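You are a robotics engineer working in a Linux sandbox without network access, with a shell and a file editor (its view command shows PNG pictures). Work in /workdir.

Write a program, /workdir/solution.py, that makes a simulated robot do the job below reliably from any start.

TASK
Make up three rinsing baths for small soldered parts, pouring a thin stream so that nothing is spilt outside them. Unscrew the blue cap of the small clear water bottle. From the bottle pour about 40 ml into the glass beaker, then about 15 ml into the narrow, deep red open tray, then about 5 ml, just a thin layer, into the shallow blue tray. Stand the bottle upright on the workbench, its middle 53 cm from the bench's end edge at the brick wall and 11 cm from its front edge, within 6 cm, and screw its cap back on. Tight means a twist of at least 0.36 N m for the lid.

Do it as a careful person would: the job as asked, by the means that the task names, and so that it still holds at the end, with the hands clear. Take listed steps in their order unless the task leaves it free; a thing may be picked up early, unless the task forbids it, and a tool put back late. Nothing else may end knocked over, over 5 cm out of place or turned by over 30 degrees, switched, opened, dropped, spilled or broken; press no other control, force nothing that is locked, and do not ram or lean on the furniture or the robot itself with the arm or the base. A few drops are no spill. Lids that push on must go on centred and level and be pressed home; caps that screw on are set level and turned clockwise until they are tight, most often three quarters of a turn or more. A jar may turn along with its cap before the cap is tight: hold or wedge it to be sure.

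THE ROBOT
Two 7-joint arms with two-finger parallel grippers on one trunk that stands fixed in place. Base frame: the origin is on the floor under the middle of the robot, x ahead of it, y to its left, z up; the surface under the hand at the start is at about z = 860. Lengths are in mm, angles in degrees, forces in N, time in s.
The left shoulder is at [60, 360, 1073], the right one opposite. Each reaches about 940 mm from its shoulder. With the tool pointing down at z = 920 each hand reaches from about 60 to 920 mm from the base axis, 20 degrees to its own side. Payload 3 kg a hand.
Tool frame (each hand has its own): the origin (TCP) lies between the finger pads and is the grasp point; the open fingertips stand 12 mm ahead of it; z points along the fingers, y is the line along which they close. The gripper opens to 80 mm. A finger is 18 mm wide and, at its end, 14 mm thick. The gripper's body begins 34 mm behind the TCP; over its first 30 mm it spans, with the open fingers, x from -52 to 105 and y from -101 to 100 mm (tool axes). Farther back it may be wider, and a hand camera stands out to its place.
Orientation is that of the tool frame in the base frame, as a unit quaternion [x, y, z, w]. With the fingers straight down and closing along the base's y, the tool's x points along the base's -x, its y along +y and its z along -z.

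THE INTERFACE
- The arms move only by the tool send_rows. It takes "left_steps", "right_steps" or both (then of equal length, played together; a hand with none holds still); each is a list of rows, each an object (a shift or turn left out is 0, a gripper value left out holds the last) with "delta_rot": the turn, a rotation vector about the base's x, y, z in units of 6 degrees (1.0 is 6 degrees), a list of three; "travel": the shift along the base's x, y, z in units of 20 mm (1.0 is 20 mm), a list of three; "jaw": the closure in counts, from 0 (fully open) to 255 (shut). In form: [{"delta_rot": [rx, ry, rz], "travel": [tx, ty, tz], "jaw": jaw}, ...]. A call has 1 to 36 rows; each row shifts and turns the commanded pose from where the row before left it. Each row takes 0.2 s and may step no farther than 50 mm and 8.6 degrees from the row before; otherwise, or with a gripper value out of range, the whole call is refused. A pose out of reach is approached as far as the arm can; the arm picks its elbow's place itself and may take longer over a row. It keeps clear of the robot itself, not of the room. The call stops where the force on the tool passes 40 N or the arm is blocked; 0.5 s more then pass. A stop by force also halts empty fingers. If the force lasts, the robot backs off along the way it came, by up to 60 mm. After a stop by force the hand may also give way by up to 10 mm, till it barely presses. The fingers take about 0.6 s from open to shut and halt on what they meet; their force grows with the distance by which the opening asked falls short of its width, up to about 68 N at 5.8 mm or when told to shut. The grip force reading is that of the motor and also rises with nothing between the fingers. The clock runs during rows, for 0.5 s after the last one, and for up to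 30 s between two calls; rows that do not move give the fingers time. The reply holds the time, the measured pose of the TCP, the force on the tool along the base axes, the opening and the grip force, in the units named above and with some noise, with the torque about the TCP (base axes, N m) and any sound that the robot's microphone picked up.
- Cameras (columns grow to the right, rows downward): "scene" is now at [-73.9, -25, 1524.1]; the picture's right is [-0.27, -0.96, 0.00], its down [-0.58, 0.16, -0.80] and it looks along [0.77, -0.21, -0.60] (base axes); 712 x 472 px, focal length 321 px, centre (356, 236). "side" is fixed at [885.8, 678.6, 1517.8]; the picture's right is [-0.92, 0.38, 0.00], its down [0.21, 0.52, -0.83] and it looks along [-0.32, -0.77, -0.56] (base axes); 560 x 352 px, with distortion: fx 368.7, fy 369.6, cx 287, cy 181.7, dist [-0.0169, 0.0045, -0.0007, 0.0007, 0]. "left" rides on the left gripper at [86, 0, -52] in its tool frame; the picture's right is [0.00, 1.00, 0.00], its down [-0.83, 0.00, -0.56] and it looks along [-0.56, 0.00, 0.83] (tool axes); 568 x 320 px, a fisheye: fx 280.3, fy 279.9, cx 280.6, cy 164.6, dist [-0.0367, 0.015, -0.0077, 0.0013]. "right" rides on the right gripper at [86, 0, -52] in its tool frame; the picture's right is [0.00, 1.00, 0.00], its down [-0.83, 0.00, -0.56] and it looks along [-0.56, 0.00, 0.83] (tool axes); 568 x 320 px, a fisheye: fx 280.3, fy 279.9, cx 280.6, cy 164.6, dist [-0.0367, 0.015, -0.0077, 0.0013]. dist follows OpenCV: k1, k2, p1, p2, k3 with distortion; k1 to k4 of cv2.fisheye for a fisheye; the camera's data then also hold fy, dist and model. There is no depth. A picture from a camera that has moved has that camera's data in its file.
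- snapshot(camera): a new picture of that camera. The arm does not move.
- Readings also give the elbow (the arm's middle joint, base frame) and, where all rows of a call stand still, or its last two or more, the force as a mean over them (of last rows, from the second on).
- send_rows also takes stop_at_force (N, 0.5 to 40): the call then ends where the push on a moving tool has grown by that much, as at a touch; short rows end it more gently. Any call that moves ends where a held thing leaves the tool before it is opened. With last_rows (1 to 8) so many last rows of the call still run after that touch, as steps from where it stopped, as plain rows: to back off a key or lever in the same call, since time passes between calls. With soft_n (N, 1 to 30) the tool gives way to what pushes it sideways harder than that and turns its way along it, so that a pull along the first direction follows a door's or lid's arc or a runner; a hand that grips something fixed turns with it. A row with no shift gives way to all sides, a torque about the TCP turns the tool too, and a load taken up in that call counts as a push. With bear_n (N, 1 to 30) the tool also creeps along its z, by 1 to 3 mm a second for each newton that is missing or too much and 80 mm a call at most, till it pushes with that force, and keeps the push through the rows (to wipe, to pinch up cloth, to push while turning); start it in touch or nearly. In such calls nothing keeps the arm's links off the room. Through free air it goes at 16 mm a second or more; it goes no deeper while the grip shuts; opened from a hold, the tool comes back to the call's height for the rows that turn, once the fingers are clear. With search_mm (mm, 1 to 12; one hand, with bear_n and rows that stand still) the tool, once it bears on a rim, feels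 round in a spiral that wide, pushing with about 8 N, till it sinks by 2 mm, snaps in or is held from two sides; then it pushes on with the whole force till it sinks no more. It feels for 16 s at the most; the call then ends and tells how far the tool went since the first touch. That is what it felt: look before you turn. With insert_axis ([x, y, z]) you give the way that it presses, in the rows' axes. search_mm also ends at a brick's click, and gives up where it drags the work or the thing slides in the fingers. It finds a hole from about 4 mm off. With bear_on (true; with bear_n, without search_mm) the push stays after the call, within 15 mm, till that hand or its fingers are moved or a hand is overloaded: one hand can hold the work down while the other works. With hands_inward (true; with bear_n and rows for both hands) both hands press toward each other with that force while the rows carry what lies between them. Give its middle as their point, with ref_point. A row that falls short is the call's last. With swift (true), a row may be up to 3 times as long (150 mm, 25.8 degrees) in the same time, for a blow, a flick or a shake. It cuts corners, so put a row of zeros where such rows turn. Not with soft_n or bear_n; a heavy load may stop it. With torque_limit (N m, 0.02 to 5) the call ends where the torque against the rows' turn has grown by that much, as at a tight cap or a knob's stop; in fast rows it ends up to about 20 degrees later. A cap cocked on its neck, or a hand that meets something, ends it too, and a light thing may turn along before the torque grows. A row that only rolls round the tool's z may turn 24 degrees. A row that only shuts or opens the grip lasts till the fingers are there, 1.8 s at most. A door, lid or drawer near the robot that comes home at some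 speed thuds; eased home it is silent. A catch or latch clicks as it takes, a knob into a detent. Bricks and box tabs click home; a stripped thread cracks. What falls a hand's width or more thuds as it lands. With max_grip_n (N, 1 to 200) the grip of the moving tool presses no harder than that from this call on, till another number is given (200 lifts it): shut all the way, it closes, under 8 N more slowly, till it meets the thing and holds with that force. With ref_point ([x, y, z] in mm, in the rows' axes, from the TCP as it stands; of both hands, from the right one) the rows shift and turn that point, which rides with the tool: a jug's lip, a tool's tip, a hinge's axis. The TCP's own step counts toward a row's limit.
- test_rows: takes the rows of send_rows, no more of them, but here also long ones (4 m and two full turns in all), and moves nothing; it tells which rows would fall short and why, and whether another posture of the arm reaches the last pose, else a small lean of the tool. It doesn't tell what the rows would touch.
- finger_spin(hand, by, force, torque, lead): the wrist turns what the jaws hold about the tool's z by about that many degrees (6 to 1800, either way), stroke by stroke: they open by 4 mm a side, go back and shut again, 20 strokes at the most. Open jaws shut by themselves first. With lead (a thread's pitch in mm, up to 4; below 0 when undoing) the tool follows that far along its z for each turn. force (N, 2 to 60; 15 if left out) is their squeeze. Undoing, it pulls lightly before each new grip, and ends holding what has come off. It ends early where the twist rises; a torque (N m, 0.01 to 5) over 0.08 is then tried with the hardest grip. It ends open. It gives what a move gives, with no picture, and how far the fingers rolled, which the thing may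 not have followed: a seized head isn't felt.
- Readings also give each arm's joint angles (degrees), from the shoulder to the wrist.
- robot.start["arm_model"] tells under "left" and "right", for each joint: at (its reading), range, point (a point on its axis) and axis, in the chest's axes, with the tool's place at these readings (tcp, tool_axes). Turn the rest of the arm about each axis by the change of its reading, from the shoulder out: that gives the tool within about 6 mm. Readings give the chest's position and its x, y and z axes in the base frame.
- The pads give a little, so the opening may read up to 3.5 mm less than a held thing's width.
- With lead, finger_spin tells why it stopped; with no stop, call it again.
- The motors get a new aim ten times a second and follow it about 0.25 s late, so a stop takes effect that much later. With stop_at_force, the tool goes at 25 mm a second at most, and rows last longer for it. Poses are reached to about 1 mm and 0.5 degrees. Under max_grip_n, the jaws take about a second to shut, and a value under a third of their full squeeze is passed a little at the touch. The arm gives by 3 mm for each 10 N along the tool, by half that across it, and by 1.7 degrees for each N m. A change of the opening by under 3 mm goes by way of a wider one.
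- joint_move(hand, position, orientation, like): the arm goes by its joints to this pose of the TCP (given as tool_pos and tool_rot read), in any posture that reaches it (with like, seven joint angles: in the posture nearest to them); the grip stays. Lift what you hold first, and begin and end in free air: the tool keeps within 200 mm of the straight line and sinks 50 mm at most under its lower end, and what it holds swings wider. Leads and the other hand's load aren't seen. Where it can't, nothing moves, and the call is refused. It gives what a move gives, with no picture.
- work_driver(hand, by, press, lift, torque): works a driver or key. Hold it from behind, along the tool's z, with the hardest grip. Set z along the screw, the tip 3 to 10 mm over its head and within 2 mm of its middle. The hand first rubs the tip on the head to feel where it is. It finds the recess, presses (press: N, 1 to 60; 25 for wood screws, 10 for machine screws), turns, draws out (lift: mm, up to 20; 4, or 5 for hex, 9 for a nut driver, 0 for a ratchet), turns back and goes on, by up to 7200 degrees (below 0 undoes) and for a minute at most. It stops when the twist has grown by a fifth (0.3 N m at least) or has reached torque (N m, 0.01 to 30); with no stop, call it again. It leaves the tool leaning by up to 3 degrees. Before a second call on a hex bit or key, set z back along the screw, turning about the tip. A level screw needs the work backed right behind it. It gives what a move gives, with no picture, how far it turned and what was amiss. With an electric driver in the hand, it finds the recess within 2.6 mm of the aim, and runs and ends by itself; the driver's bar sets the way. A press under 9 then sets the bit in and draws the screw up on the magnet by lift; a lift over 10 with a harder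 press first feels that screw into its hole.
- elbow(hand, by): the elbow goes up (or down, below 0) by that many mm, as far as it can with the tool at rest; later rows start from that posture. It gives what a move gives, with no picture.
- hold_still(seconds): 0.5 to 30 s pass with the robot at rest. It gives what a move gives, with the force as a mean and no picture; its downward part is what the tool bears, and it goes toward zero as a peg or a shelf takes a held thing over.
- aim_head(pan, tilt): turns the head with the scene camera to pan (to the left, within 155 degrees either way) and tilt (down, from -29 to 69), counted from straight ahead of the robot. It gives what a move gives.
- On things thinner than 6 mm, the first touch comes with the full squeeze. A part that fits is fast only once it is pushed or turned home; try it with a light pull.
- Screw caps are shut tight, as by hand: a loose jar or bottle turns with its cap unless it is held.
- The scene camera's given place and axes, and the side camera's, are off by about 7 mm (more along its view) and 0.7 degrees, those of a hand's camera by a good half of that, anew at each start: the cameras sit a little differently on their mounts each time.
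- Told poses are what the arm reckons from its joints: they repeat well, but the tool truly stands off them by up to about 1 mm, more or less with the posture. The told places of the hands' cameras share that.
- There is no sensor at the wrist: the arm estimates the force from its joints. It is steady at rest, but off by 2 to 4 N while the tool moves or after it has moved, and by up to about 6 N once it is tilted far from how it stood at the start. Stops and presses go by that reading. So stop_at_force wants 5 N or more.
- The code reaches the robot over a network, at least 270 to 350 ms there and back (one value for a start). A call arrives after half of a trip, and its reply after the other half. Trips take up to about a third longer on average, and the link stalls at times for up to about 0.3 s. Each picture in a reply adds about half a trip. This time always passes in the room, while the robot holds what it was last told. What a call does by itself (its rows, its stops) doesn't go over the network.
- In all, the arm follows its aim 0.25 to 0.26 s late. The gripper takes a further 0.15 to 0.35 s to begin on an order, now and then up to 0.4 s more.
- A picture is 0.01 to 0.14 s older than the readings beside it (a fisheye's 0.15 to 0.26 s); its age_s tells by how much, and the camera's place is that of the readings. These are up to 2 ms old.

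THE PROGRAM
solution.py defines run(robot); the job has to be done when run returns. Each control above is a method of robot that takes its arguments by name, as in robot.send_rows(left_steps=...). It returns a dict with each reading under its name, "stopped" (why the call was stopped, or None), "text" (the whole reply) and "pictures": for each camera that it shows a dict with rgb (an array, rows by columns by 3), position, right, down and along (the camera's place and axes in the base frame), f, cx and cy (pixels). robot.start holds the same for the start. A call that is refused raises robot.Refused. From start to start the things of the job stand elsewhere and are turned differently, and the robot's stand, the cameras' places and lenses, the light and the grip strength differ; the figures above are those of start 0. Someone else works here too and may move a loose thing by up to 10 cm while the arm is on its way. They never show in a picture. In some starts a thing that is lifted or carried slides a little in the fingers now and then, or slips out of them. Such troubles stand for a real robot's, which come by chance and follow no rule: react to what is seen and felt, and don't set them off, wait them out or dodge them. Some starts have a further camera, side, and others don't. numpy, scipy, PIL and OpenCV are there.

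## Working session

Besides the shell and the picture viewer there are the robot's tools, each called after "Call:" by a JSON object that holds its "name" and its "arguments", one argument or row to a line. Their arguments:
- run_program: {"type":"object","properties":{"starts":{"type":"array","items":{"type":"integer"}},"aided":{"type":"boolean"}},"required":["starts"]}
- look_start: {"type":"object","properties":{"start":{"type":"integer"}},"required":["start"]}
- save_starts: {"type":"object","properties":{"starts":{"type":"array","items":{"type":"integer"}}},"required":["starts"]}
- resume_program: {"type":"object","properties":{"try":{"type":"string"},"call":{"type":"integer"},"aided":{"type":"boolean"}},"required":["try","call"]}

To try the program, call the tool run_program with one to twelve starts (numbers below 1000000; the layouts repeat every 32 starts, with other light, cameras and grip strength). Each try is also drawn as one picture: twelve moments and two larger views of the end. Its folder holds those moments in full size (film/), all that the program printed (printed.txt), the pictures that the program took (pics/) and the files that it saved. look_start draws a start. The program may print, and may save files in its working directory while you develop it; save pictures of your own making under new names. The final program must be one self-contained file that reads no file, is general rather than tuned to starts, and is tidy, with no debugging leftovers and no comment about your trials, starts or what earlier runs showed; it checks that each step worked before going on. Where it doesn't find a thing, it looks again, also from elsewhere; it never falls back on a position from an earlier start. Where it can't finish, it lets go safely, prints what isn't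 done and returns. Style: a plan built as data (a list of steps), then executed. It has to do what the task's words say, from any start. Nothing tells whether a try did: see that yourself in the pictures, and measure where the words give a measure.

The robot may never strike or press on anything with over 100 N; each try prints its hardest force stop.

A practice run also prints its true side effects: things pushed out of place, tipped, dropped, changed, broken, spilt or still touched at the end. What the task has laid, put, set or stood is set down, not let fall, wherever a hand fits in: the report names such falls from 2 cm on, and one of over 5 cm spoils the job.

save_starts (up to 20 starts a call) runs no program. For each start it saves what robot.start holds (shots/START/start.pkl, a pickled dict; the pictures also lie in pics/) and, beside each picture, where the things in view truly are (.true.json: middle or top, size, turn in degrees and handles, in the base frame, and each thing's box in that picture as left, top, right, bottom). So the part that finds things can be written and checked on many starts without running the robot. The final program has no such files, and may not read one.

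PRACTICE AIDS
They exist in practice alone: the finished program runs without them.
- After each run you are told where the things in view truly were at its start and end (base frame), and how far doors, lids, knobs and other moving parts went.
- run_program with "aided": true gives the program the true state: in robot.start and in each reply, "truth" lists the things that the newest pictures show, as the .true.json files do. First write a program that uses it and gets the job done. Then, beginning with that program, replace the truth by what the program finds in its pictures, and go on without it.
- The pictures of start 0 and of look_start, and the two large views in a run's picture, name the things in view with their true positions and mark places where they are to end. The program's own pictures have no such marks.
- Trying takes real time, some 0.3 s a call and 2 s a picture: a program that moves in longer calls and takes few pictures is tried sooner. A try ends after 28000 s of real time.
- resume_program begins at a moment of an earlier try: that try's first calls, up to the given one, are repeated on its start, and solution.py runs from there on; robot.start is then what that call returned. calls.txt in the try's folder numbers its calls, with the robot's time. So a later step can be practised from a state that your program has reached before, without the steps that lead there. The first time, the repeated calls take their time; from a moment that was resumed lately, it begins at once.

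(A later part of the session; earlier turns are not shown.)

```bash
cd /workdir && cat src/p3_plan.py
```

```text
# ---------------------------------------------------------------- room for the hands

class Solid:
    """A box with rounded corners that stands on the bench."""

    def __init__(self, xy, angle, length, width, height, radius=0.0):
        self.xy, self.axes = np.asarray(xy)[:2], yaw(angle)[:2, :2]
        self.half = np.array([length, width]) / 2 - radius
        self.top, self.radius = BENCH_Z + height, radius

    def gap(self, points):
        points = points[points[:, 2] < self.top + AMPLE]
        local = np.abs((points[:, :2] - self.xy) @ self.axes) - self.half
        beside = np.linalg.norm(np.maximum(local, 0), axis=1) - self.radius
        return np.hypot(np.maximum(beside, 0), np.maximum(points[:, 2] - self.top, 0)).min(initial=AMPLE)


def shell(*spans):
    """Points on the faces of a box."""
    points = grid(*(np.linspace(a, b, 2 + (b - a) // 18) for a, b in spans)).reshape(-1, 3)
    return points[(points[..., None] == np.array(spans)).any((1, 2))]


SCANT, AMPLE = 7.0, 30.0                       # the least room that will do, and plenty of it
HAND = np.vstack([shell((-10, 10), (-62, -40), (-34, 12)), shell((-10, 10), (40, 62), (-34, 12)),
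                  shell((-52, 52), (-101, 101), (-110, -34)), shell((52, 105), (-25, 25), (-80, -34)),
                  *(circle(50, z, 20) for z in range(-260, -110, 20))])
BOTTLE = np.vstack([circle(np.interp(z, (105, 129), (28, 13)), z, 16)
                    for z in (0, 21, 42, 63, 84, 105, 117, 131, 148)])
SIZES = {"beaker": (80, 80, 95, 40), "red tray": (50, 34, 20), "blue tray": (60, 50, 8),
         "bottle": (56, 56, 151, 28), "cap": (30, 30, 16, 15)}
KEEP_OUT = [                                   # depth from, to; distance from, to; height
    (-150, 60, 84, 176, 90), (-85, 15, 55, 208, 135), (-55, 75, 50, 210, 25),      # the vice
    (265, 485, 205, 375, 20), (280, 420, 400, 510, 28), (275, 330, 575, 650, 4),   # tools and parts
    (400, 480, 560, 760, 35), (360, 480, 790, 930, 200), (300, 480, 1030, 1600, 60),
    (480, 900, -300, 1600, 300),                                                   # the back
]
WORK_ZONE = (15, 410, 15, 1100)
GOAL, GOAL_RADIUS = np.array([110.0, 530.0]), 60.0

GRIP_HEIGHT, CAP_GRIP, TRAVEL = 63.0, 15.5, 215.0   # of the tool: on the bottle, on the cap, on its way
Choice = namedtuple("Choice", "merit pose")


def best_of(choices):
    return max(choices, key=lambda choice: choice.merit, default=Choice(-np.inf, None))


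def before(grasp):
    """Where the way in to a grasp on the bottle's side begins."""
    return grasp.backed(95).raised_to(105)


def above_bottle(xy, grasp_heading, turned=0.0, raised=0.0):
    """The left hand on the cap, clear of the right one that holds the bottle."""
    return Pose(on_bench(xy, CAP_Z + CAP_GRIP + raised), grasp_heading + 180 + turned, 90)


class Workplace:
    """What is known of the bench and the things on it, and where there is room."""

    def __init__(self, bench):
        self.bench = bench
        self.things = {}

    def solids(self, but=None):
        fixed = [Solid(self.bench.point(((a + b) / 2, (c + d) / 2)), self.bench.angle, b - a, d - c, top)
                 for a, b, c, d, top in KEEP_OUT]
        return fixed + [Solid(seen.xy, seen.angle, *SIZES[name])
                        for name, seen in self.things.items() if name != but]

    def room(self, points, but=None, holder=None):
        """How near these points come to anything, also to the hand that holds the standing bottle."""
        solids = self.solids(but)
        if holder:
            solids.append(Solid(holder.at.backed(110).place, holder.at.angles[0], 160, 202, 168, 20))
        return min(solid.gap(points) for solid in solids)

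    def side_grasp(self, arm, xy):
        """The best pose in which this arm can take or stand the bottle there."""
        solids, choices = self.solids("bottle"), []
        for outward in range(25, 90, 6):
            pose = Pose(on_bench(xy, GRIP_HEIGHT), arm.bearing(xy) + arm.side * outward, 0)
            points = np.vstack([p.carry(HAND) for p in [pose] + pose.steps_to(before(pose), 90, 35)])
            room = min(arm.slack(pose), *(solid.gap(points) for solid in solids))
            if room > SCANT:
                choices.append(Choice(room - 0.15 * abs(outward - 31), pose))
        return best_of(choices)

    def top_grasp(self, arm, name, xy, height, holder):
        """The best pose for taking a thing, or putting it down, from above."""
        poses = [Pose(on_bench(xy, height), arm.side * turned, 90) for turned in range(60, 241, 20)]
        rooms = [min(arm.slack(p.shifted(50 * UP)), self.room(p.carry(HAND), name, holder)) for p in poses]
        return best_of(Choice(room - 0.03 * abs(abs(pose.angles[0]) - 180), pose)
                       for pose, room in zip(poses, rooms) if room > SCANT)

    def spot(self, around, radii, merit):
        """The best place near a point of the bench, within the first of the radii that has one."""
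        for radius in radii:
            offsets = sorted(grid(np.arange(-4, 5), np.arange(-4, 5)).reshape(-1, 2), key=np.linalg.norm)
            best, place = -np.inf, None
            for offset in offsets:
                cost, local = 3 * np.linalg.norm(offset), around + offset * radius / 4
                if np.linalg.norm(offset) > 4 or AMPLE - cost < best:
                    break
                if local[0] >= 60:
                    xy = self.bench.point(local)[:2]
                    best, place = max((best, place), (merit(xy) - cost, xy), key=lambda item: item[0])
            if place is not None:
                return place
        raise Failed("there is no free place on the bench")

    def bottle_spot(self, arms, capper, radii=(160, 260)):
        """A place near the goal where these arms can take the bottle, and the capper gets at its top."""
        def merit(xy):
            room = min(self.room(on_bench(xy) + BOTTLE, "bottle"),
                       capper.slack(above_bottle(xy, 0, raised=45)))
            if room < SCANT:
                return -np.inf
            return min(room, *(self.side_grasp(arm, xy).merit for arm in arms))
        return self.spot(GOAL, radii, merit)

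    def cap_spot(self, arm, holder):
        """A place for the cap that is out of the way of the pouring."""
        def merit(xy):
            apart = min(np.linalg.norm(xy - seen.xy) for name, seen in self.things.items() if name != "cap")
            return min(self.top_grasp(arm, "cap", xy, CAP_GRIP, holder).merit, (apart - 60) / 4)
        return self.spot(np.array([70.0, 850.0]), (200, 320), merit)

    def gauge_poses(self, arm):
        """Poses in which the held bottle's water is seen against bare bench, the best first."""
        choices = []
        for local in grid((10, -30, 50), GOAL[1] + arm.side * np.arange(60, 330, 40)).reshape(-1, 2):
            place = self.bench.point(local, TRAVEL)
            pose = Pose(place, arm.bearing(place) + 31 * arm.side, 0)
            behind = on_bench(pose.backed(-200).place) + np.vstack([circle(r, n=16) for r in (10, 40)])
            choices.append(Choice(self.room(behind, "bottle") - 0.02 * abs(place[0] - 620)
                                  - 0.02 * abs(place[1] - 170 * arm.side), pose))
        return [choice.pose for choice in sorted(choices, key=lambda choice: -choice.merit)]


# ---------------------------------------------------------------- pouring

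ROW_TIME, CALL_GAP = 0.2, 0.9            # s: of a row, and from one call's last row to the next call
KEPT_LEVEL, ML_PER_DEGREE = 91.5, 8.65   # what the bottle keeps lying level, and less for each degree more
DRAIN_TIME, SPARE = 3.4, 4.0             # s in which the excess runs off; ml of it left when tipping back
ML_PER_MM, EMPTY_LEVEL = 2.206, 2.1
MOUTH_RADIUS = 11.5


def tilt_keeping(volume):
    return 90 + (KEPT_LEVEL - volume) / ML_PER_DEGREE


def drained(volume, tilts):
    """What is left in the bottle after these tilts, each held for one row."""
    for tilt in tilts:
        volume -= max(tilt - tilt_keeping(volume), 0) * ML_PER_DEGREE * -math.expm1(-ROW_TIME / DRAIN_TIME)
    return volume


def tipping(volume, amount, flow):
    """Tilts, row by row, that start a stream and keep it at this flow till the last tilt is reached."""
    last = tilt_keeping(volume - amount - SPARE)
    tilts = [tilt_keeping(volume) - 2.5]
    while tilts[-1] < last:
        tilts.append(min(tilts[-1] + 0.5, tilt_keeping(drained(volume, tilts) - flow * DRAIN_TIME), last))
    return tilts


class Spout:
    """The held bottle with its lip over a bath, at any tilt."""

    def __init__(self, arm, ring, bath, xy, volume, heading, roll):
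        self.arm, self.heading, self.roll = arm, heading, roll
        self.foot = ring - (RING_Z, 0, 0)
        self.xy = xy - bath.lead * yaw(heading)[:2, 0]
        self.onset = tilt_keeping(volume)
        self.height = max(bath.lip_height, 25 + LIP_Z * math.cos(math.radians(self.onset)))

    def pose(self, tilt, height=None, shift=(0, 0), roll=None):
        """At a given height of the lip, else as low as the bottle's foot allows."""
        if height is None:
            height = self.height + 200 * max(np.diff(np.cos(np.radians([self.onset, tilt])))[0], 0)
        pose = Pose((0, 0, 0), self.heading, tilt, self.roll if roll is None else roll)
        lip = pose.carry(self.foot + (LIP_Z, 0, 0)) + MOUTH_RADIUS * yaw(self.heading) @ pitch(tilt)[:, 0]
        return pose.shifted(on_bench(self.xy + yaw(self.heading)[:2, :2] @ shift, height) - lip)

    def high(self):
        return self.pose(50, 255)

    def lookouts(self):
        """Poses from which the bath is seen beside the bottle."""
        pairs = [[self.pose(50, 255, (-back, side * aside), roll=0) for side in (-1, 1)]
                 for back, aside in ((70, 125), (130, 200))]
        return [pose for pair in pairs for pose in sorted(pair, key=self.arm.slack, reverse=True)]

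    def way_down(self):
        return [self.high()] + [self.pose(tilt) for tilt in (CHECK_TILT, self.onset - 2.5, self.onset + 5)]

    def swept(self):
        """Points of the hand and the bottle on the way down."""
        body = np.vstack([HAND, self.foot + BOTTLE @ LEVEL])
        return np.vstack([pose.carry(body) for pose in in_steps(self.way_down(), 8, 40)])


Bath = namedtuple("Bath", "name amount flow lip_height lead")     # ml, ml/s, mm, mm before its middle
CHECK_TILT = 65.0
```

```bash
cd /workdir && sed -n 1,340p src/p4_job.py
```

```text
# ---------------------------------------------------------------- the job

BOTTLE_FORCE, CAP_FORCE = 50.0, 55.0
TIGHT = 0.7                                            # N m, with the wrist's own friction
BOTTLE_WIDTH, CAP_WIDTH = 54.5, 28.7                   # as the opening reads
STROKE = 88.0
SURE = 5.0                                             # the most doubt in a place that is acted on


class Job:
    """The steps of the job, and the state that they hand on to each other."""

    def __init__(self, robot):
        self.link = Link(robot)
        self.left, self.right = self.arms = Arm(self.link, "left"), Arm(self.link, "right")
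        self.place = None
        self.capped = True
        self.cap_held = False
        self.holder = None                             # the arm that has the bottle
        self.ring = np.array([RING_Z - GRIP_HEIGHT, 0, 0])   # in the holder's tool frame
        self.gripped = self.ring                       # where the ring was when the grip was new
        self.lean = 0.0                                # of the bottle in the fingers, in degrees
        self.volume = None
        self.gauged = False                            # the volume is read, not reckoned
        self.gauge_poses = []
        self.gauge_offset = {arm: 0.0 for arm in self.arms}
        self.proven = False                            # this grip has poured before
        self.readiness = 0.0                           # ml that flow more readily than reckoned
        self.volume_before = {}
        self.hidden = Counter()                        # how often the bottle has hidden a bath

    # ---- finding things

    def note(self, view, wanted=None):
        """Takes in what a picture shows. Tells whether the wanted thing is in it."""
        things, found = self.place.things, False
        if self.holder and np.linalg.norm(view.tool[0] - self.holder.frame[0]) < 5:
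            bottle = self.ring + (BOTTLE - RING_Z * UP) @ LEVEL
            view = view.without(bottle[BOTTLE[:, 2] <= RING_Z], bottle[BOTTLE[:, 2] > RING_Z - 1])
        names = ["beaker", "red tray", "blue tray"]
        names += ["bottle"] * (self.holder is None) + ["cap"] * (not self.capped and not self.cap_held)
        for name in names:
            seen, known = find_thing(view, name, self.place.bench, WORK_ZONE), things.get(name)
            if name == wanted == "bottle" and known and not seen:
                seen = find_neck(view, known.xy)
            if not seen:
                continue
            sure = name == wanted and seen.doubt < SURE
            if (sure or not known or seen.doubt < known.doubt
                    or seen.doubt < 3 and np.linalg.norm(seen.xy - known.xy) > 20):
                things[name] = seen
            found |= sure
        return found

    def search(self, name):
        """Looks for a thing at one spot after another with a free hand, beginning where it seemed to be."""
        bench, near = self.place.bench, GOAL
        spots = list(grid((120, 300), np.arange(150, 1001, 170)).reshape(-1, 2))
        followed = []
        while spots:
            hint = self.place.things.pop(name, None)
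            if hint and all(np.linalg.norm(hint.xy - xy) > 40 for xy in followed):
                followed.append(hint.xy)
                near = bench.local(hint.xy)
                spots.append(near)
            spots.sort(key=lambda spot: -np.linalg.norm(spot - near))
            target = bench.point(spots.pop(), 240)
            arm = max((a for a in self.arms if a is not self.holder), key=lambda a: a.side * target[1])
            bearing = arm.bearing(target)
            pose = Pose(target - 170 * yaw(bearing)[:, 0], bearing + 180 * arm.side, 105)
            self.make_way(arm)
            crowded = self.holder and np.linalg.norm(pose.place - self.holder.at.place) < 270
            if arm.slack(pose) > SCANT and not crowded:
                arm.go(*self.way_out(arm), pose)
                if self.note(arm.look(), name):
                    return
        raise Failed(f"the {name} was not found")

    def where(self, name):
        known = self.place.things.get(name)
        if not known or known.doubt >= SURE:
            self.search(name)
        return self.place.things[name].xy

    def survey(self):
        """Finds the bench, the cameras' true places on the hands, and the things."""
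        pictures = {arm: [self.link.robot.start["pictures"][arm.name]] for arm in self.arms}

        def look_from(arm, place):
            arm.go(Pose(place, 180 * arm.side, 90))
            pictures[arm].append(arm.look().picture)

        def views():
            return [View(picture, arm.mount) for arm in self.arms for picture in pictures[arm]]

        for x in (400, 480, None):
            bench = find_bench(views())
            if bench:
                break
            if x is None:
                raise Failed("the bench was not found")
            for arm in self.arms:
                look_from(arm, (x, 260 * arm.side, 1200))
        for arm, near, far in ((self.left, 900, 720), (self.right, 430, 300)):
            self.make_way(arm)
            look_from(arm, bench.point((-144, near), 190))
            look_from(arm, bench.point((50, far), 270))
            for shift in (70, -70, None):
                mount = find_mount(pictures[arm])
                if mount is not None:
                    arm.mount = mount
                if mount is not None or shift is None:
                    break
                look_from(arm, bench.point((-160, near + shift), TRAVEL))
        self.place = Workplace(find_bench(views()) or bench)
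        for view in views():
            self.note(view)
        for name in ("bottle", "beaker", "red tray", "blue tray"):
            self.where(name)

    # ---- moving about

    def withdraw(self, arm):
        """Takes a hand that does not hold the bottle away to its place of rest."""
        if arm.at is not arm.rest:
            arm.go(*self.way_out(arm), arm.rest)

    def way_out(self, arm):
        """Back from whatever is between the open fingers, and up."""
        at = arm.at
        if at.angles[1] < 45 and at.height < TRAVEL - 15:
            bottle = self.place.things.get("bottle")
            if bottle and np.linalg.norm(at.place[:2] - bottle.xy) < 40:
                return [before(at), before(at).raised_to(TRAVEL)]
        return [at.raised_to(TRAVEL - 15)]

    def make_way(self, arm):
        """Takes the other hand out of this one's way, unless it holds the bottle on the bench."""
        other = self.left if arm is self.right else self.right
        if other is not self.holder:
            if other.at.height < 320:
                self.withdraw(other)
        elif "bottle" not in self.place.things and other.at is not other.aside:
            other.go(other.at.raised_to(TRAVEL), other.aside, mm=35, degrees=6)

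    # ---- handling the bottle

    def hold(self, arm):
        """Gets the bottle into this hand."""
        if self.holder is arm:
            return
        if self.holder:
            self.stand(self.place.bottle_spot(self.arms, self.left))
            self.release()
        for _ in range(6):
            grasp = self.place.side_grasp(arm, self.where("bottle")).pose
            if grasp is None:
                self.fetch(self.place.bottle_spot([arm], self.left))
            elif self.close_in(arm, grasp):
                return
        raise Failed("the bottle could not be taken")

    def close_in(self, arm, grasp):
        """Goes to the bottle, looking at it on the way, and grips it if it is still there."""
        self.make_way(arm)
        path = self.way_out(arm)
        for height in (TRAVEL, before(grasp).height):
            arm.go(*path, before(grasp).at_height(height), opening=80 if arm.opening < 78 else None)
            path = []
            if not self.note(arm.look(), "bottle"):
                self.search("bottle")
                return False
            shift = self.where("bottle") - grasp.place[:2]
            if np.linalg.norm(shift) > 12:
                return False
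            if height == TRAVEL:
                grasp = grasp.shifted((*shift, 0))
        arm.go(grasp.backed(12), mm=20)
        ring = find_ring(arm.look(), on_bench(grasp.place, RING_Z), UP, 9)
        if ring is None:
            arm.go(*self.way_out(arm))
            self.search("bottle")
            return False
        arm.settle(Pose(on_bench(ring, GRIP_HEIGHT), *grasp.angles))
        arm.grip(BOTTLE_FORCE)
        if not arm.holds(BOTTLE_WIDTH):
            arm.open()
            return False
        self.holder, self.gauge_poses, self.proven = arm, [], False
        self.ring = self.gripped = np.array([RING_Z - GRIP_HEIGHT, 0, 0])
        self.lean = math.degrees(math.asin(arm.frame[1][2, 2]))
        self.place.things["bottle"] = Sighting(arm.frame[0][:2], 0.0, 1.0)
        view = arm.look()
        if self.find_held(view):
            self.gripped = self.ring
        self.capped = shows_cap(view, self.ring, 10)
        return True

    def find_held(self, view):
        """Finds the bottle's ring in the holding hand's picture. Tells whether it did."""
        place, rot = view.tool
        for lower, spread in ((0, 4), (0, 14), (24, 14)):
            ring = find_ring(view, place + rot @ (self.ring - (lower, 0, 0)), rot[:, 0], spread)
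            if ring is not None:
                self.ring = (ring - place) @ rot
                return True
        return False

    def has_slid(self, view):
        return not self.find_held(view) or (np.abs(self.ring - self.gripped) > (2.5, 2.5, 1.0)).any()

    def check_bottle(self):
        if not self.holder.holds(BOTTLE_WIDTH):
            raise Failed("the bottle is not between the fingers")

    def lift(self):
        """Raises the bottle straight up from the bench, and checks that it has come along."""
        if "bottle" in self.place.things:
            self.holder.go(self.holder.at.raised_to(TRAVEL))
        self.check_bottle()
        self.place.things.pop("bottle", None)

    def stand(self, xy):
        """Stands the held bottle there, and keeps hold of it."""
        arm = self.holder
        grasp = self.place.side_grasp(arm, xy).pose
        self.lift()
        arm.go(arm.at.raised_to(TRAVEL), grasp.at_height(TRAVEL))
        room = 10 if self.find_held(arm.look()) else 70
        self.check_bottle()
        arm.go(grasp.at_height(RING_Z - self.ring[0] + room), mm=30)
        self.place.things["bottle"] = Sighting(arm.at.carry(self.ring)[:2], 0.0, 1.0)
        if not arm.lower(room + 10):
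            raise Failed("the bottle did not meet the bench")

    def release(self):
        arm, self.holder = self.holder, None
        arm.open(62)
        arm.open()
        arm.go(*self.way_out(arm), mm=30)

    def regrip(self):
        """Stands a bottle that has slid in the fingers, so that it can be taken afresh."""
        arm = self.holder
        self.stand(self.place.bottle_spot([arm], self.left))
        self.release()
        self.hold(arm)

    def reach_down(self, name, height, arms):
        """Brings an open hand down round a thing's top, looking at it on the way."""
        for _ in range(4):
            xy = self.where(name)
            arm = max(arms, key=lambda a: a.slack(Pose(on_bench(xy, height), 0, 90)))
            pose = self.place.top_grasp(arm, name, xy, height, self.holder).pose
            if pose is None:
                raise Failed(f"no hand gets at the {name}")
            self.make_way(arm)
            arm.go(*self.way_out(arm), pose.raised_to(TRAVEL - 15), pose.shifted(50 * UP), opening=60)
            if not self.note(arm.look(), name):
                self.search(name)
            elif np.linalg.norm(self.where(name) - xy) < 10:
                pose = Pose(on_bench(self.where(name), height), *pose.angles)
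                arm.go(pose.shifted(25 * UP), pose, mm=15)
                arm.settle(pose)
                return arm
        raise Failed(f"the {name} could not be reached")

    def fetch(self, xy):
        """Takes the bottle by its top from where no hand gets at its side, and stands it there."""
        arm = self.reach_down("bottle", 148, self.arms)
        if arm.grip(CAP_FORCE) < 20:
            raise Failed("the bottle's top was missed")
        way = np.vstack([on_bench(point) + BOTTLE for point in np.linspace(self.where("bottle"), xy, 20)])
        rise = next((h for h in (25, 45) if self.place.room(way + (h - 10) * UP, "bottle") > 10), 120)
        arm.go(arm.at.shifted(rise * UP), mm=20)
        if arm.opening < 20:
            raise Failed("the bottle did not come up with the hand")
        end = Pose(on_bench(xy, 148), *arm.at.angles)
        arm.go(end.shifted(rise * UP), end.shifted(16 * UP), mm=20)
        self.place.things["bottle"] = Sighting(xy, 0.0, 3.0)
        if not arm.lower(24):
            raise Failed("the bottle did not meet the bench")
        arm.open()

    def take_bottle(self):
        """Ends with the right hand holding the bottle on the bench, where the left one gets at its cap."""
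        self.hold(self.right)
        standing = self.place.things.get("bottle")
        if not standing or self.cap_reach(standing.xy) < 20:
            self.stand(self.place.bottle_spot([self.right], self.left))
            if self.has_slid(self.right.look()):
                self.release()
                self.hold(self.right)

    # ---- the cap

    def cap_reach(self, xy):
        return self.left.slack(above_bottle(xy, 0, raised=45))

    def on_cap(self, turned, raised=0.0):
        place, rot = self.right.frame
        return above_bottle(place + rot @ (self.ring * (1, 0, 1)), self.right.at.angles[0], turned, raised)

    def come_over_bottle(self, turned, **options):
        over = self.on_cap(turned, 45)
        self.left.go(self.left.at.raised_to(TRAVEL - 15), over.shifted((-50, 100, 50)), over, **options)

    def come_round_cap(self, turned):
        self.come_over_bottle(turned, opening=44)
        self.left.go(self.on_cap(turned), mm=15)

    def turn_cap_hand(self, degrees, opening=None):
        self.left.go(self.left.at.turned(degrees), degrees=16, swift=True, opening=opening)

    def grip_cap(self):
        self.left.grip(CAP_FORCE)
        self.check_cap()

    def check_cap(self):
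        if not self.left.holds(CAP_WIDTH):
            raise Failed("the cap is not between the fingers")

    def unscrew(self):
        if not self.capped:
            return
        arm = self.left
        self.come_round_cap(-STROKE / 2)
        for stroke in range(1, 13):
            self.grip_cap()
            self.turn_cap_hand(STROKE)
            seated = arm.at
            if stroke >= 4 and not arm.follow(seated.shifted(9 * UP), mm=3, stop_at_force=8):
                self.capped, self.cap_held = False, True
                arm.go(arm.at.shifted(36 * UP), mm=15)
                self.check_cap()
                return
            if arm.at is not seated:
                arm.go(seated, mm=3)
```

```bash
cd /workdir && sed -n 341,670p src/p4_job.py
```

```text
            self.turn_cap_hand(-STROKE, opening=42)
        raise Failed("the cap does not come off")

    def lay_cap_aside(self):
        arm = self.left
        if self.cap_held:
            xy = self.place.cap_spot(arm, self.holder)
            pose = self.place.top_grasp(arm, "cap", xy, CAP_GRIP, self.holder).pose
            arm.go(arm.at.raised_to(TRAVEL - 15), pose.at_height(TRAVEL - 15), pose.shifted(14 * UP))
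            self.cap_held = False
            self.place.things["cap"] = Sighting(xy, 0.0, 3.0)
            if not arm.lower(22):
                raise Failed("the cap did not meet the bench")
            arm.go(arm.at.shifted(70 * UP), opening=50)
            if not self.note(arm.look(), "cap"):
                self.search("cap")
        self.where("cap")
        self.withdraw(arm)

    def pick_up_cap(self):
        """Returns which pixels of the left hand's picture the cap covers."""
        arm = self.reach_down("cap", CAP_GRIP, [self.left])
        self.grip_cap()
        covered = cap_pixels(arm.look())
        self.cap_held = True
        arm.go(arm.at.raised_to(TRAVEL - 15))
        self.check_cap()
        del self.place.things["cap"]
        return covered

    def set_cap_on(self):
        if self.capped:
            return
        arm = self.left
        covered = self.pick_up_cap()
        self.come_over_bottle(STROKE / 2)
        view = arm.look()
        self.check_cap()
        if (view.tint("blue")[covered] < 0.06).mean() > 0.03:
            raise Failed("the cap has slid in the fingers")
        pose = self.on_cap(STROKE / 2, 18)
        neck = find_neck(view, pose.place[:2], 4)
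        if neck:
            pose = Pose(on_bench(neck.xy, pose.height), *pose.angles)
        arm.go(pose, mm=10)
        arm.settle(pose, mm=0.6)
        if not arm.lower(22):
            raise Failed("the cap did not meet the bottle")
        if arm.height > self.on_cap(0, 7).height:
            arm.send([arm.aim] * 3, bear_n=10, search_mm=5)
            arm.take_stock()
        if arm.height > self.on_cap(0, 7).height:
            raise Failed("the cap does not go over the neck")
        self.capped, self.cap_held = True, False

    def tighten(self):
        """Turns the cap till the twist rises, and looks whether it has come all the way down."""
        arm = self.left
        if not arm.holds(CAP_WIDTH):
            self.come_round_cap(STROKE / 2)
        for _ in range(10):
            self.grip_cap()
            start = arm.at
            stopped = arm.follow(start.turned(-STROKE).shifted(-2.5 * UP), degrees=4, torque_limit=TIGHT)
            if stopped:
                break
            arm.go(start.at_height(CAP_Z + CAP_GRIP + 2), degrees=16, swift=True, opening=42)
        arm.open(42)
        self.withdraw(arm)
        if "torque" not in (stopped or ""):
            raise Failed("the cap does not get tight")
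        view = self.right.look()
        if self.find_held(view) and not shows_cap(view, self.ring, 5.8):
            self.unscrew()
            raise Failed("the cap has stuck on its way down")

    # ---- the baths

    def gauge(self):
        """Reads the water in the upright bottle, taking the bottle afresh if it has slid.

        Each grip reads a little differently, so one that finds the volume known is set by it."""
        window = (40, 82)
        if self.volume:
            level = self.volume / ML_PER_MM + EMPTY_LEVEL
            window = (max(level - 7, 37.5), level + 7)
        for _ in range(6):
            arm = self.holder
            self.gauge_poses = self.gauge_poses or self.place.gauge_poses(arm)
            self.lift()
            arm.go(self.gauge_poses[0], degrees=6)
            self.link.wait(0.7)
            view = arm.look()
            if self.has_slid(view):
                self.regrip()
                continue
            place, rot = view.tool
            level = find_level(view, place + rot @ self.ring, rot @ pitch(-self.lean)[:, 0], *window)
            if level is not None:
                self.note(view)
                reading = (level - EMPTY_LEVEL) * ML_PER_MM
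                if self.gauged:
                    self.gauge_offset[arm] = self.volume - reading
                self.volume, self.gauged = reading + self.gauge_offset[arm], True
                return
            self.gauge_poses, window = self.gauge_poses[3:], (40, 82)
        raise Failed("the water's level cannot be read")

    def spouts(self, bath, arms):
        """The ways in which these arms can pour into a bath, the best first."""
        target, solids, choices = self.place.things[bath.name], self.place.solids("bottle"), []
        volume = (self.volume or 150) + self.readiness
        for arm in arms:
            for outward, roll in grid(np.arange(-10, 100, 8), (0, -15, 15, -30, 30)).reshape(-1, 2):
                spout = Spout(arm, self.ring, bath, target.xy, volume,
                              arm.bearing(target.xy) + arm.side * outward, roll)
                slack = min(map(arm.slack, spout.way_down()))
                if slack < SCANT:
                    continue
                points = spout.swept()
                gaps = sorted(solid.gap(points) for solid in solids)
                across = abs(math.sin(math.radians(spout.heading - target.angle))) * (bath.name == "red tray")
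                if gaps[0] > 5:
                    choices.append(Choice(min(gaps[0], 12) + gaps[1] + min(slack, 60) / 2 - 10 * across
                                          - 0.5 * abs(roll) - 0.1 * abs(outward - 14)
                                          + 20 * (arm is self.holder), spout))
        return [choice.pose for choice in sorted(choices, key=lambda choice: -choice.merit)]

    def feasible(self, bath):
        """The best way of pouring that the holding arm can follow from where it is."""
        for spout in self.spouts(bath, [self.holder])[:12]:
            if self.holder.can_follow(spout.lookouts()[0], *spout.way_down()):
                return spout
        raise Failed(f"the bottle cannot be brought to the {bath.name}")

    def come_over(self, bath):
        """Brings the bottle's lip over the bath, looking at both. None if either has shifted.

        A bath that the bottle hides at the last look has to be seen at its place from three sides."""
        arm, spout = self.holder, self.feasible(bath)
        expected, lookouts, hidden = self.where(bath.name), spout.lookouts(), self.hidden[bath.name]
        for pose in lookouts[hidden:] + lookouts[:hidden]:
            if arm.slack(pose) > SCANT:
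                arm.go(pose, mm=35, degrees=6)
                if self.note(arm.look(), bath.name):
                    break
        else:
            self.search(bath.name)
            return None
        target = self.place.things[bath.name]
        if np.linalg.norm(target.xy - expected) > 12:
            self.hidden[bath.name] = 0
            return None
        spout.xy = spout.xy + target.xy - expected
        arm.go(spout.high(), spout.pose(CHECK_TILT), mm=25, degrees=3)
        view = arm.look()
        slid = self.has_slid(view)
        if not slid and (shows_bath(view, bath.name, target, self.ring) or hidden == 2):
            return spout
        arm.go(spout.high(), mm=25, degrees=3)
        if slid:
            arm.go(self.gauge_poses[0], mm=35, degrees=6)
            self.regrip()
        else:
            self.hidden[bath.name] += 1
        return None

    def stream(self, spout, amount, flow):
        """Tips the bottle till so much has run out, and back. Returns the volume reckoned to be left."""
        arm, volume = self.holder, self.volume + self.readiness

        def frames(tilts):
            return [(pose.place, pose.rot) for pose in (spout.pose(tilt - self.lean) for tilt in tilts)]

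        def tip(tilts):
            if arm.send(frames(tilts)):
                arm.take_stock()
                raise Failed("the arm was stopped while pouring")

        tilts = tipping(volume, amount, flow)
        arm.go(*(spout.pose(tilt) for tilt in np.linspace(CHECK_TILT, tilts[0] - self.lean, 8)),
               mm=10, degrees=2)
        self.gauged = False
        tip(tilts[:36])
        last = tilts[:36][-1]
        error = arm.tilt + self.lean - last
        past = tilts[:36] + [last] * round(CALL_GAP / ROW_TIME)
        ahead = (tilts[36:] + [tilts[-1]] * 28)[:28]
        left = [drained(volume, np.add(past + ahead[:n], error)) for n in range(len(ahead) + 1)]
        count = int(np.argmin(np.abs(np.subtract(left, volume - amount))))
        back = list((past + ahead[:count])[-1] - np.array([1, 2, 3.5, 5, 6.5, 8, 9, 9.5]))
        tip(ahead[:count] + back)
        arm.at = spout.pose(back[-1] - self.lean)
        arm.go(spout.pose(CHECK_TILT), spout.high(), mm=25, degrees=3)
        return left[count] - self.readiness

    def fill(self, bath):
        """Pours, reads how much is gone from the bottle, and pours again while too little is."""
        self.where(bath.name)
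        ways = self.spouts(bath, self.arms)
        if not ways:
            raise Failed(f"no arm can pour into the {bath.name}")
        self.hold(ways[0].arm)
        for _ in range(10):
            self.make_way(self.holder)
            if not (self.gauged and self.gauge_poses):
                self.gauge()
            poured = self.volume_before.setdefault(bath.name, self.volume) - self.volume
            missing = bath.amount - poured
            if missing < 0.55 + 0.04 * bath.amount:
                print(f"{poured:.1f} ml are in the {bath.name}.")
                return
            spout = self.come_over(bath)
            if spout:
                caution = 0.2 if self.proven else max(3 - 0.1 * bath.amount, 0.5)
                self.volume = reckoned = self.stream(spout, max(missing - caution, 0.6), bath.flow)
                self.proven = True
                self.gauge()
                self.readiness += float(np.clip(reckoned - self.volume, -5, 5))
        raise Failed(f"the {bath.name} did not get its water")

    # ---- the end

    def goal_error(self, xy):
        return np.linalg.norm(self.place.bench.local(xy) - GOAL)

    def stand_at_goal(self):
        """Ends with the bottle standing at its place, held by the right hand."""
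        spot = None
        for _ in range(5):
            standing = self.place.things.get("bottle")
            if self.holder is self.right and standing:
                allowed = 55 if spot is not None and np.linalg.norm(standing.xy - spot) < 8 else 44
                if self.goal_error(standing.xy) < allowed and self.cap_reach(standing.xy) > 0:
                    return
            if self.holder:
                radii = (38, 50) if self.holder is self.right else (38, 160, 260)
                spot = self.place.bottle_spot({self.holder, self.right}, self.left, radii)
                self.stand(spot)
                self.release()
            self.hold(self.right)
        raise Failed("the bottle does not stand at its place")

    def let_go(self):
        """Lets go of the bottle, and looks whether the bottle has stayed at its place."""
        self.release()
        if not self.note(self.right.look(), "bottle"):
            self.search("bottle")
        for arm in self.arms:
            self.withdraw(arm)
        if self.goal_error(self.where("bottle")) > GOAL_RADIUS:
            raise Failed("the bottle is not at its place")

    # ---- when a step has gone wrong

    def recover(self):
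        """Puts down what the hands still hold, and takes them out of the way."""
        self.link.wait(1.5)
        for arm in self.arms:
            arm.take_stock()
        if self.holder and not self.holder.holds(BOTTLE_WIDTH):
            self.holder = None
        self.cap_held = self.cap_held and self.left.holds(CAP_WIDTH)
        if self.cap_held:
            self.lay_cap_aside()
        for arm in self.arms:
            if arm is not self.holder:
                if arm.opening > 10 and arm.reading("grasp_force") > 10:
                    arm.lower(arm.height - (58 if arm.at.angles[1] < 45 else 13))
                arm.open(min(arm.opening + 14, 80))
                self.withdraw(arm)
        arm = self.holder
        if arm:
            if arm.at.angles[1] > 5:
                heading, tilt, roll = arm.at.angles
                tipped_back = Pose(arm.at.place + 40 * UP * (tilt > 50), heading, min(tilt, 50), roll)
                arm.go(tipped_back, tipped_back.raised_to(TRAVEL), self.place.gauge_poses(arm)[0], mm=30)
            if "bottle" not in self.place.things or arm.height > RING_Z - self.ring[0] + 3:
                self.stand(self.place.bottle_spot([arm], self.left))
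            self.release()
            self.withdraw(arm)


Step = namedtuple("Step", "words action arguments back", defaults=[(), 0])   # back: steps to repeat after a failure
PLAN = [
    Step("find the bench and the things on it", Job.survey),
    Step("take hold of the bottle", Job.take_bottle),
    Step("unscrew the cap", Job.unscrew, back=1),
    Step("lay the cap aside", Job.lay_cap_aside, back=2),
    Step("pour 40 ml into the beaker", Job.fill, [Bath("beaker", 40, 4.5, 115, 10)]),
    Step("pour 15 ml into the red tray", Job.fill, [Bath("red tray", 15, 3.0, 32, 8)]),
    Step("pour 5 ml into the blue tray", Job.fill, [Bath("blue tray", 5, 2.0, 26, 8)]),
    Step("stand the bottle at its place", Job.stand_at_goal),
    Step("set the cap on the bottle", Job.set_cap_on, back=1),
    Step("screw the cap tight", Job.tighten, back=2),
    Step("let go and clear the hands", Job.let_go, back=3),
]
ATTEMPTS = 5


def attempt(words, action, *arguments):
    try:
        action(*arguments)
    except Failed as failure:
        print(f"Could not {words}: {failure}.")
        return False
    return True


def run(robot):
    job = Job(robot)
    index, failures = 0, Counter()
    while index < len(PLAN):
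        step = PLAN[index]
        if attempt(step.words, step.action, job, *step.arguments):
            index += 1
            continue
        failures[index] += 1
        free = any(attempt("let go", job.recover) for _ in range(3))
        if not free or failures[index] == ATTEMPTS:
            print("Not done: " + "; ".join(rest.words for rest in PLAN[index:]) + ".")
            return
        index -= step.back
    print("Done.")
```

```bash
cd /workdir && cat dev/tail.py dev/t14.py dev/gauges.py dev/pours.py dev/ringlog.py dev/lib.py dev/ed.py build.py
```

```text
# ================================================================ DEV LOGGING (not in the final file)
import pickle, base64, time as _time
_N = [0]; _J = [None]
def _r(a, n=1): return np.round(np.asarray(a, float), n).tolist()
def _log(*a):
    with open('log.txt', 'a') as f: print('%4d %6.1f' % (_N[0], _J[0].link.now['time_s']), *a, file=f)
def _say(*a):
    _log(*a); print('%d|%d' % (_N[0], _J[0].link.now['time_s']), *a)
_call = Link.call
def _logged_call(self, control, **kw):
    r = _call(self, control, **kw); _N[0] += 1
    h = 'left' if 'left_steps' in kw else 'right' if 'right_steps' in kw else None
    if control == 'send_rows':
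        _log(h[0], len(kw[h + '_steps']), {k: v for k, v in kw.items() if 'steps' not in k} or '', _r(r[h + '_tool_pos']), 'F', r[h + '_wrist_force'], 'M', r[h + '_moment'],
             'w', r[h + '_grip_width'], r[h + '_grasp_force'], 'J', _r(r[h + '_joint angles'], 0), r['stopped'] or '', [(k, r[k]) for k in r if 'sound' in k or 'heard' in k or 'search' in k] or '')
    else: _log(control, kw.get('camera', ''), [k for k in r if 'short' in k] or '')
    return r
Link.call = _logged_call
def _wrap(owner, name, show, loud=False):
    f = getattr(owner, name) if owner else globals()[name]
    def g(*a, **k):
        r = f(*a, **k); (_say if loud else _log)('  ' + name, show(r, *a)); return r
    setattr(owner, name, g) if owner else globals().__setitem__(name, g)
_s = lambda s: s and (_r(s.xy), round(s.angle), round(float(s.doubt), 1))
_wrap(None, 'find_mount', lambda r, *a: r if r is None else _r(r))
_wrap(None, 'find_bench', lambda r, *a: r and (_r(r.corner), round(r.angle, 2)))
_wrap(None, 'find_thing', lambda r, v, n, *a: (n, _s(r)))
_wrap(None, 'find_neck', lambda r, *a: _s(r))
_wrap(None, 'find_ring', lambda r, v, *a: r if r is None else (_r(r), _r((r - v.tool[0]) @ v.tool[1], 2)))
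_wrap(None, 'find_level', lambda r, *a: r and (round(r, 2), round((r - EMPTY_LEVEL) * ML_PER_MM, 1)))
_wrap(None, 'shows_bath', lambda r, *a: r); _wrap(None, 'shows_cap', lambda r, *a: r)
_wrap(Job, 'feasible', lambda r, *a: (r.arm.name, round(r.heading), r.roll, round(r.height)))
_wrap(None, 'drained', lambda r, *a: '') if False else None
_stream = Job.stream
def _logged_stream(self, spout, amount, flow):
    v = self.volume; tips = []; send = self.holder.send
    def spy(frames, *a, **k):
        r = send(frames, *a, **k)
        tips.append((self.link.now['time_s'], self.holder.tilt, [math.degrees(math.acos(f[1][2, 0])) for f in frames])); return r
    self.holder.send = spy
    try: r = _stream(self, spout, amount, flow)
    finally: del self.holder.send
    pickle.dump(dict(v=v, amount=amount, lean=self.lean, ready=self.readiness, tips=tips, reck=r, ring=self.ring), open('pour%d.pkl' % _N[0], 'wb'))
    _say('  stream from %.1f want %.1f reck %.1f lean %.2f ready %.1f err %.2f' % (v, amount, v - r, self.lean, self.readiness, tips[1][1] - tips[1][2][-1]), [len(t[2]) for t in tips[1:3]])
    return r
Job.stream = _logged_stream
_wrap(Job, 'gauge', lambda r, j: '%.1f ring %s' % (j.volume, _r(j.ring, 2)), True)
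for _n in ('search', 'fetch', 'regrip'): _wrap(Job, _n, lambda r, j, *a: a, True)
def _state(job):
    P = lambda p: (p.place, p.angles)
    return dict(n=_N[0], arms=[(a.aim, P(a.at), a.at is a.rest, a.mount) for a in job.arms], holder=job.holder and job.holder.name,
                bench=job.place and (job.place.bench.corner, job.place.bench.angle), things=job.place and {k: tuple(v) for k, v in job.place.things.items()},
                gauge_poses=[P(p) for p in job.gauge_poses], model=job.link.robot.start.get('arm_model'),
                plain={k: v for k, v in vars(job).items() if k not in ('link', 'left', 'right', 'arms', 'place', 'holder', 'gauge_poses', 'gauge_offset')}, offs=[job.gauge_offset[a] for a in job.arms])
def _restore(robot, st):
    robot.start.setdefault('arm_model', st['model']); robot.start.setdefault('chest position', [0, 0, 1072.8])
    job = Job(robot); _N[0] = st['n']
    for a, (aim, at, rest, mount) in zip(job.arms, st['arms']): a.aim, a.at, a.mount = aim, a.rest if rest else Pose(at[0], *at[1]), mount
    job.holder = st['holder'] and getattr(job, st['holder'])
    job.place = Workplace(Bench(*st['bench'])); job.place.things = {k: Sighting(*v) for k, v in st['things'].items()}
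    job.gauge_poses = [Pose(p, *a) for p, a in st['gauge_poses']]; vars(job).update(st['plain']); job.gauge_offset = dict(zip(job.arms, st.get('offs', (0, 0))))
    if 'offs' not in st: job.lean = 0.0; job.readiness = 0.0 if job.readiness > -5 else -3.5
    return job
_run = run; _Job = Job
def run(robot):
    global ATTEMPTS, PLAN, Job
    ATTEMPTS = _ATTEMPTS
    sts = [pickle.loads(base64.b64decode(s)) for s in _STATE]
    off = lambda st: sum(np.linalg.norm(np.array(robot.start[h + '_tool_pos']) - a[0][0]) for h, a in zip(('left', 'right'), st['arms']))
    st0 = min(sts, key=off) if sts else None
    job = _restore(robot, st0) if st0 else Job(robot)
    _J[0] = job; t0 = _time.time(); marks = []
    if _EXTRA: return _EXTRA(job)
    def logged(index, step):
        def action(job, *a):
            st = _state(job); st['model'] = st['model'] or st0['model']
            pickle.dump(st, open('state%d.pkl' % index, 'wb'))
            _log('STEP', index, step.words); marks.append('%d:%d/%ds' % (index, _N[0], job.link.now['time_s']))
            step.action(job, *a)
            if index == 0: _log('bench', _r(job.place.bench.corner), round(job.place.bench.angle, 1), {k: _s(v) for k, v in job.place.things.items()})
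        return step._replace(action=action)
    PLAN = [logged(i, PLAN[i]) for i in _STEPS]; Job = lambda robot: job
    try: _run(robot)
    finally: print(' '.join(marks), 'end %d/%ds real %ds' % (_N[0], job.link.now['time_s'], _time.time() - t0))
exec(open('/workdir/dev/gauges.py').read().split("if __name__")[0])
if not os.path.exists('v/gv.pkl'):
    G=[(key,v.picture,find_mount([p for k,p in sorted(pics(run.split(':')[-1],key[1]).items())[:3]]),r,lev) for run in ('015_start20','024_start82','024_start95','015_start7','017_start7:015_start7') for key,v,r,lev in gauge_views(*run.split(':'))]
    pickle.dump(G,open('v/gv.pkl','wb'))
G=pickle.load(open('v/gv.pkl','rb'))
ims=[]
for key,p,m,r,lev in G:
    v=View(p,m); place,rot=v.tool
    c=v.pixels(place+rot@(r+(lev-RING_Z,0,0))).round().astype(int)
    x0=c[0]-110; y1=320; y0=190
    im=cv2.resize(p['rgb'][y0:y1,x0:x0+220,::-1],None,fx=2.2,fy=2.2,interpolation=cv2.INTER_CUBIC); im=np.clip((im.astype(float)-im.mean())*1.6+128,0,255).astype(np.uint8)
    cv2.putText(im,'%s %s %d %.2f'%(key[0][4:],key[1][0],key[2],lev),(2,12),0,0.45,(0,255,255),1); ims.append(im)
print(len(ims))
ims=[ims[i] for i in (0,1,2,3,4,7,8,9,10,11,12,13,14,15,16,17)]
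cv2.imwrite('v/a.png',np.vstack([np.hstack(ims[i:i+4]) for i in range(0,len(ims),4)]))
exec(open('/workdir/dev/lib.py').read())
import re,ast
def gauge_views(run,mount_run=None):
    L=open('runs/%s/log.txt'%run).read().splitlines(); out=[]
    mr=mount_run or run; mounts={c:find_mount([p for k,p in sorted(pics(mr,c).items())[:3]]) for c in ('left','right')}
    P={c:pics(run,c) for c in ('left','right')}
    for i,l in enumerate(L):
        if 'find_level' in l and 'None' not in l:
            w,r=ast.literal_eval(re.search(r'find_ring \((.*)\)',L[i-1]).group(1)); lev=float(re.findall(r'\d+\.\d+',l[12:])[0])
            cam=[x for x in L[:i] if 'snapshot' in x][-1].split()[-1]
            best=None
            for k,p in P[cam].items():
                v=View(p,mounts[cam]); e=np.linalg.norm(v.tool[0]+v.tool[1]@r-w)
                if e<0.25 and (run,cam,k) not in [o[0] for o in out] and (not out or k>out[-1][0][2]): best=((run,cam,k),v,np.array(r),lev); break
            if best: out.append(best)
    return out
def unwrap(v,r,lev,lo=-6,hi=6):
    place,rot=v.tool; ring=place+rot@r; axis=rot[:,0]
    away=unit(np.cross(np.cross(axis,ring-v.place),axis)); around=Rotation.from_rotvec(np.outer(np.arange(-60,61,0.5),axis),degrees=True).apply(away)
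    wall=ring+INNER_RADIUS*(around-np.outer(around[:,2]/axis[2],axis)); H=np.arange(lev+hi,lev+lo,-0.1)
    pts=wall+(H-RING_Z)[:,None,None]*axis
    rgb=np.stack([v.sample(v.rgb[...,c],pts) for c in (2,1,0)],-1); g=v.sample(np.log((v.rgb[...,1]+10)/(v.rgb[...,0]+10)),pts)
    g=np.clip((g-np.median(g))*1500+128,0,255); im=np.hstack([np.clip((rgb-rgb.mean())*2+128,0,255),np.repeat(g[...,None],3,-1)]).astype(np.uint8)
    im[int(hi*10),::8]=(0,0,255); return im
if __name__=='__main__':
    ims=[]
    for run in sys.argv[1:]:
        for key,v,r,lev in gauge_views(*run.split(':'))[:6]:
            im=unwrap(v,r,lev); cv2.putText(im,'%s %s %d %.2f'%(key[0][4:],key[1][0],key[2],lev),(2,12),0,0.45,(0,255,255),1); ims.append(im)
    while len(ims)%4: ims.append(ims[0]*0)
    cv2.imwrite('v/a.png',np.vstack([np.hstack(ims[i:i+4]) for i in range(0,len(ims),4)]))
exec(open('/workdir/dev/lib.py').read())
import re,ast
from scipy.optimize import brentq
def load_pours(runs):
    out=[]
    for run in runs:
        L=open('runs/%s/log.txt'%run).read().splitlines()
        for f in sorted(glob.glob('runs/%s/pour*.pkl'%run),key=lambda f:int(re.findall(r'(\d+)\.pkl',f)[0])):
            n=int(re.findall(r'(\d+)\.pkl',f)[0]); d=pickle.load(open(f,'rb'))
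            g=[l for l in L if ' gauge ' in l and int(l[:4])>n]
            if not g: continue
            d.update(run=run,n=n,after=float(g[0].split()[3]),regrip=any('regrip' in l for l in L if n<int(l[:4])<=int(g[0][:4])))
            d['arm']=[l.split()[2] for l in L if int(l[:4])==n][0]
            out.append(d)
    return out
def history(d,use_measured=True):
    """(dt, tilt) samples of the told tilt"""
    (t0,m0,a),(t1,m1,b),(t2,m2,c)=d['tips'][:3]
    e=(m1-b[-1]) if use_measured else 0
    gap=max(t2-t1-0.2*len(c),0.5)
    return [(0.2,x+e+d['lean']) for x in b]+[(gap,b[-1]+e+d['lean'])]+[(0.2,x+e+d['lean']) for x in c],e
def model(d,delta,tau=DRAIN_TIME,k=ML_PER_DEGREE,use=True):
    v=d['v']
    for dt,x in history(d,use)[0]: v-=max(v+delta-(KEPT_LEVEL-k*(x-90)),0)*-math.expm1(-dt/tau)
    return d['v']-v
if __name__=='__main__':
    for d in load_pours(sys.argv[1:]):
        got=d['v']-d['after']; f=lambda use: brentq(lambda x:model(d,x,use=use)-max(got,0.01),-40,40)
        (t0,m0,a),(t1,m1,b),(t2,m2,c)=d['tips'][:3]
        print(d['run'],d['n'],d['arm'],'v %.1f got %.1f reck %.1f lean %.2f err %.2f err0 %.2f gap %.2f top %.1f'%(d['v'],got,d['v']-d['reck'],d['lean'],m1-b[-1],m0-a[-1],t2-t1-0.2*len(c),max(b+c)),'delta %.1f (cmd %.1f)'%(f(True),f(False)),'REGRIP' if d['regrip'] else '')
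import sys,re,ast
for run in sys.argv[1:]:
    print(run); last=None; out=[]
    for l in open('runs/%s/log.txt'%run):
        n=int(l[:4])
        if 'max_grip_n\': 50' in l: out.append('\n %d GRIP'%n); last=None; held=True
        m=re.search(r'find_ring \((.*)\)',l)
        if m:
            w,(x,y,z)=ast.literal_eval(m.group(1))
            if abs(z)<4 and 40<x<80 and abs(y)<4:
                u=0.9*x+0.43*z; out.append('%d(%.2f %.2f %.2f|%+.2f)'%(n,x,y,z,u-(last or u))); last=u
        if 'stream' in l: out.append('POUR')
        if ' gauge ' in l: out.append('V'+l.split()[3])
    print(' '.join(out))
import sys,os,pickle,glob,json
sys.path.insert(0,'/workdir/dev'); sys.path.insert(0,'/workdir')
exec(''.join(open('/workdir/src/'+f).read() for f in sorted(os.listdir('/workdir/src')) if f.endswith('.py')))
from cam import start,truth
from mont import mont
def load(f):
    d=pickle.load(open(f if f.endswith('.pkl') else 'runs/'+f+'.pkl','rb')); return d['pic'],d['read']
def pose_of(rd,h): return np.array(rd[h+'_tool_pos']),Rotation.from_quat(rd[h+'_tool_rot']).as_matrix()
def pic(run,n):
    f=glob.glob('runs/%s/pics/%03d_*.json'%(run,n[0] if isinstance(n,tuple) else n)); f=[g for g in f if not isinstance(n,tuple) or n[1] in g]; f=[g for g in f if 'true' not in g][0]
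    d=json.load(open(f)); d['rgb']=cv2.imread(f[:-5]+'.png')[:,:,::-1].copy(); return d
def pics(run,cam): return {int(os.path.basename(f)[:3]):pic(run,(int(os.path.basename(f)[:3]),cam)) for f in sorted(glob.glob('runs/%s/pics/*_%s.json'%(run,cam)))}
def draw(view,pts,scale=1,crop=None,col=(0,0,255),im=None):
    x0,y0,x1,y1=crop or (0,0,*view.size)
    if im is None: im=cv2.resize(view.picture['rgb'][y0:y1,x0:x1,::-1],None,fx=scale,fy=scale,interpolation=cv2.INTER_CUBIC).copy()
    for p in view.pixels(np.reshape(pts,(-1,3))): cv2.circle(im,tuple(np.round((p-(x0,y0)+0.5)*scale-0.5).astype(int).tolist()),1,col,-1)
    return im
c,v,p,j=['/workdir/src/'+f for f in ('p1_core.py','p2_vision.py','p3_plan.py','p4_job.py')]
t='/workdir/dev/tail.py'
def sub(f,a,b):
    s=open(f).read(); assert s.count(a)==1,(f,a,s.count(a)); open(f,'w').write(s.replace(a,b))
def between(f,a,b,new):
    s=open(f).read(); assert s.count(a)==1,(f,a,s.count(a)); i=s.index(a); k=s.index(b,i+1); open(f,'w').write(s[:i]+new+s[k:])
#!/usr/bin/env python3
"""build.py final | build.py dev 0-3,7-10 [state.pkl ...] [extra.py] [a=ATTEMPTS]"""
import sys,os,base64,pickle
src=''.join(open('src/'+f).read() for f in sorted(os.listdir('src')) if f.endswith('.py'))
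if sys.argv[1]=='dev':
    steps=[i for r in sys.argv[2].split(',') for i in range(int(r.split('-')[0]),int(r.split('-')[-1])+1)]; st=[]; ex='_EXTRA = None\n'; att=3
    for f in sys.argv[3:]:
        if f.endswith('.pkl'): st.append(base64.b64encode(open(f,'rb').read()).decode()); print(f,'resume at call',pickle.load(open(f,'rb'))['n'])
        elif f.startswith('a='): att=int(f[2:])
        else: ex=open(f).read()
    src+=open('dev/tail.py').read()+'_STEPS = %r\n_ATTEMPTS = %d\n_STATE = %r\n'%(steps,att,st)+ex
open('solution.py','w').write(src); compile(src,'solution.py','exec')
```

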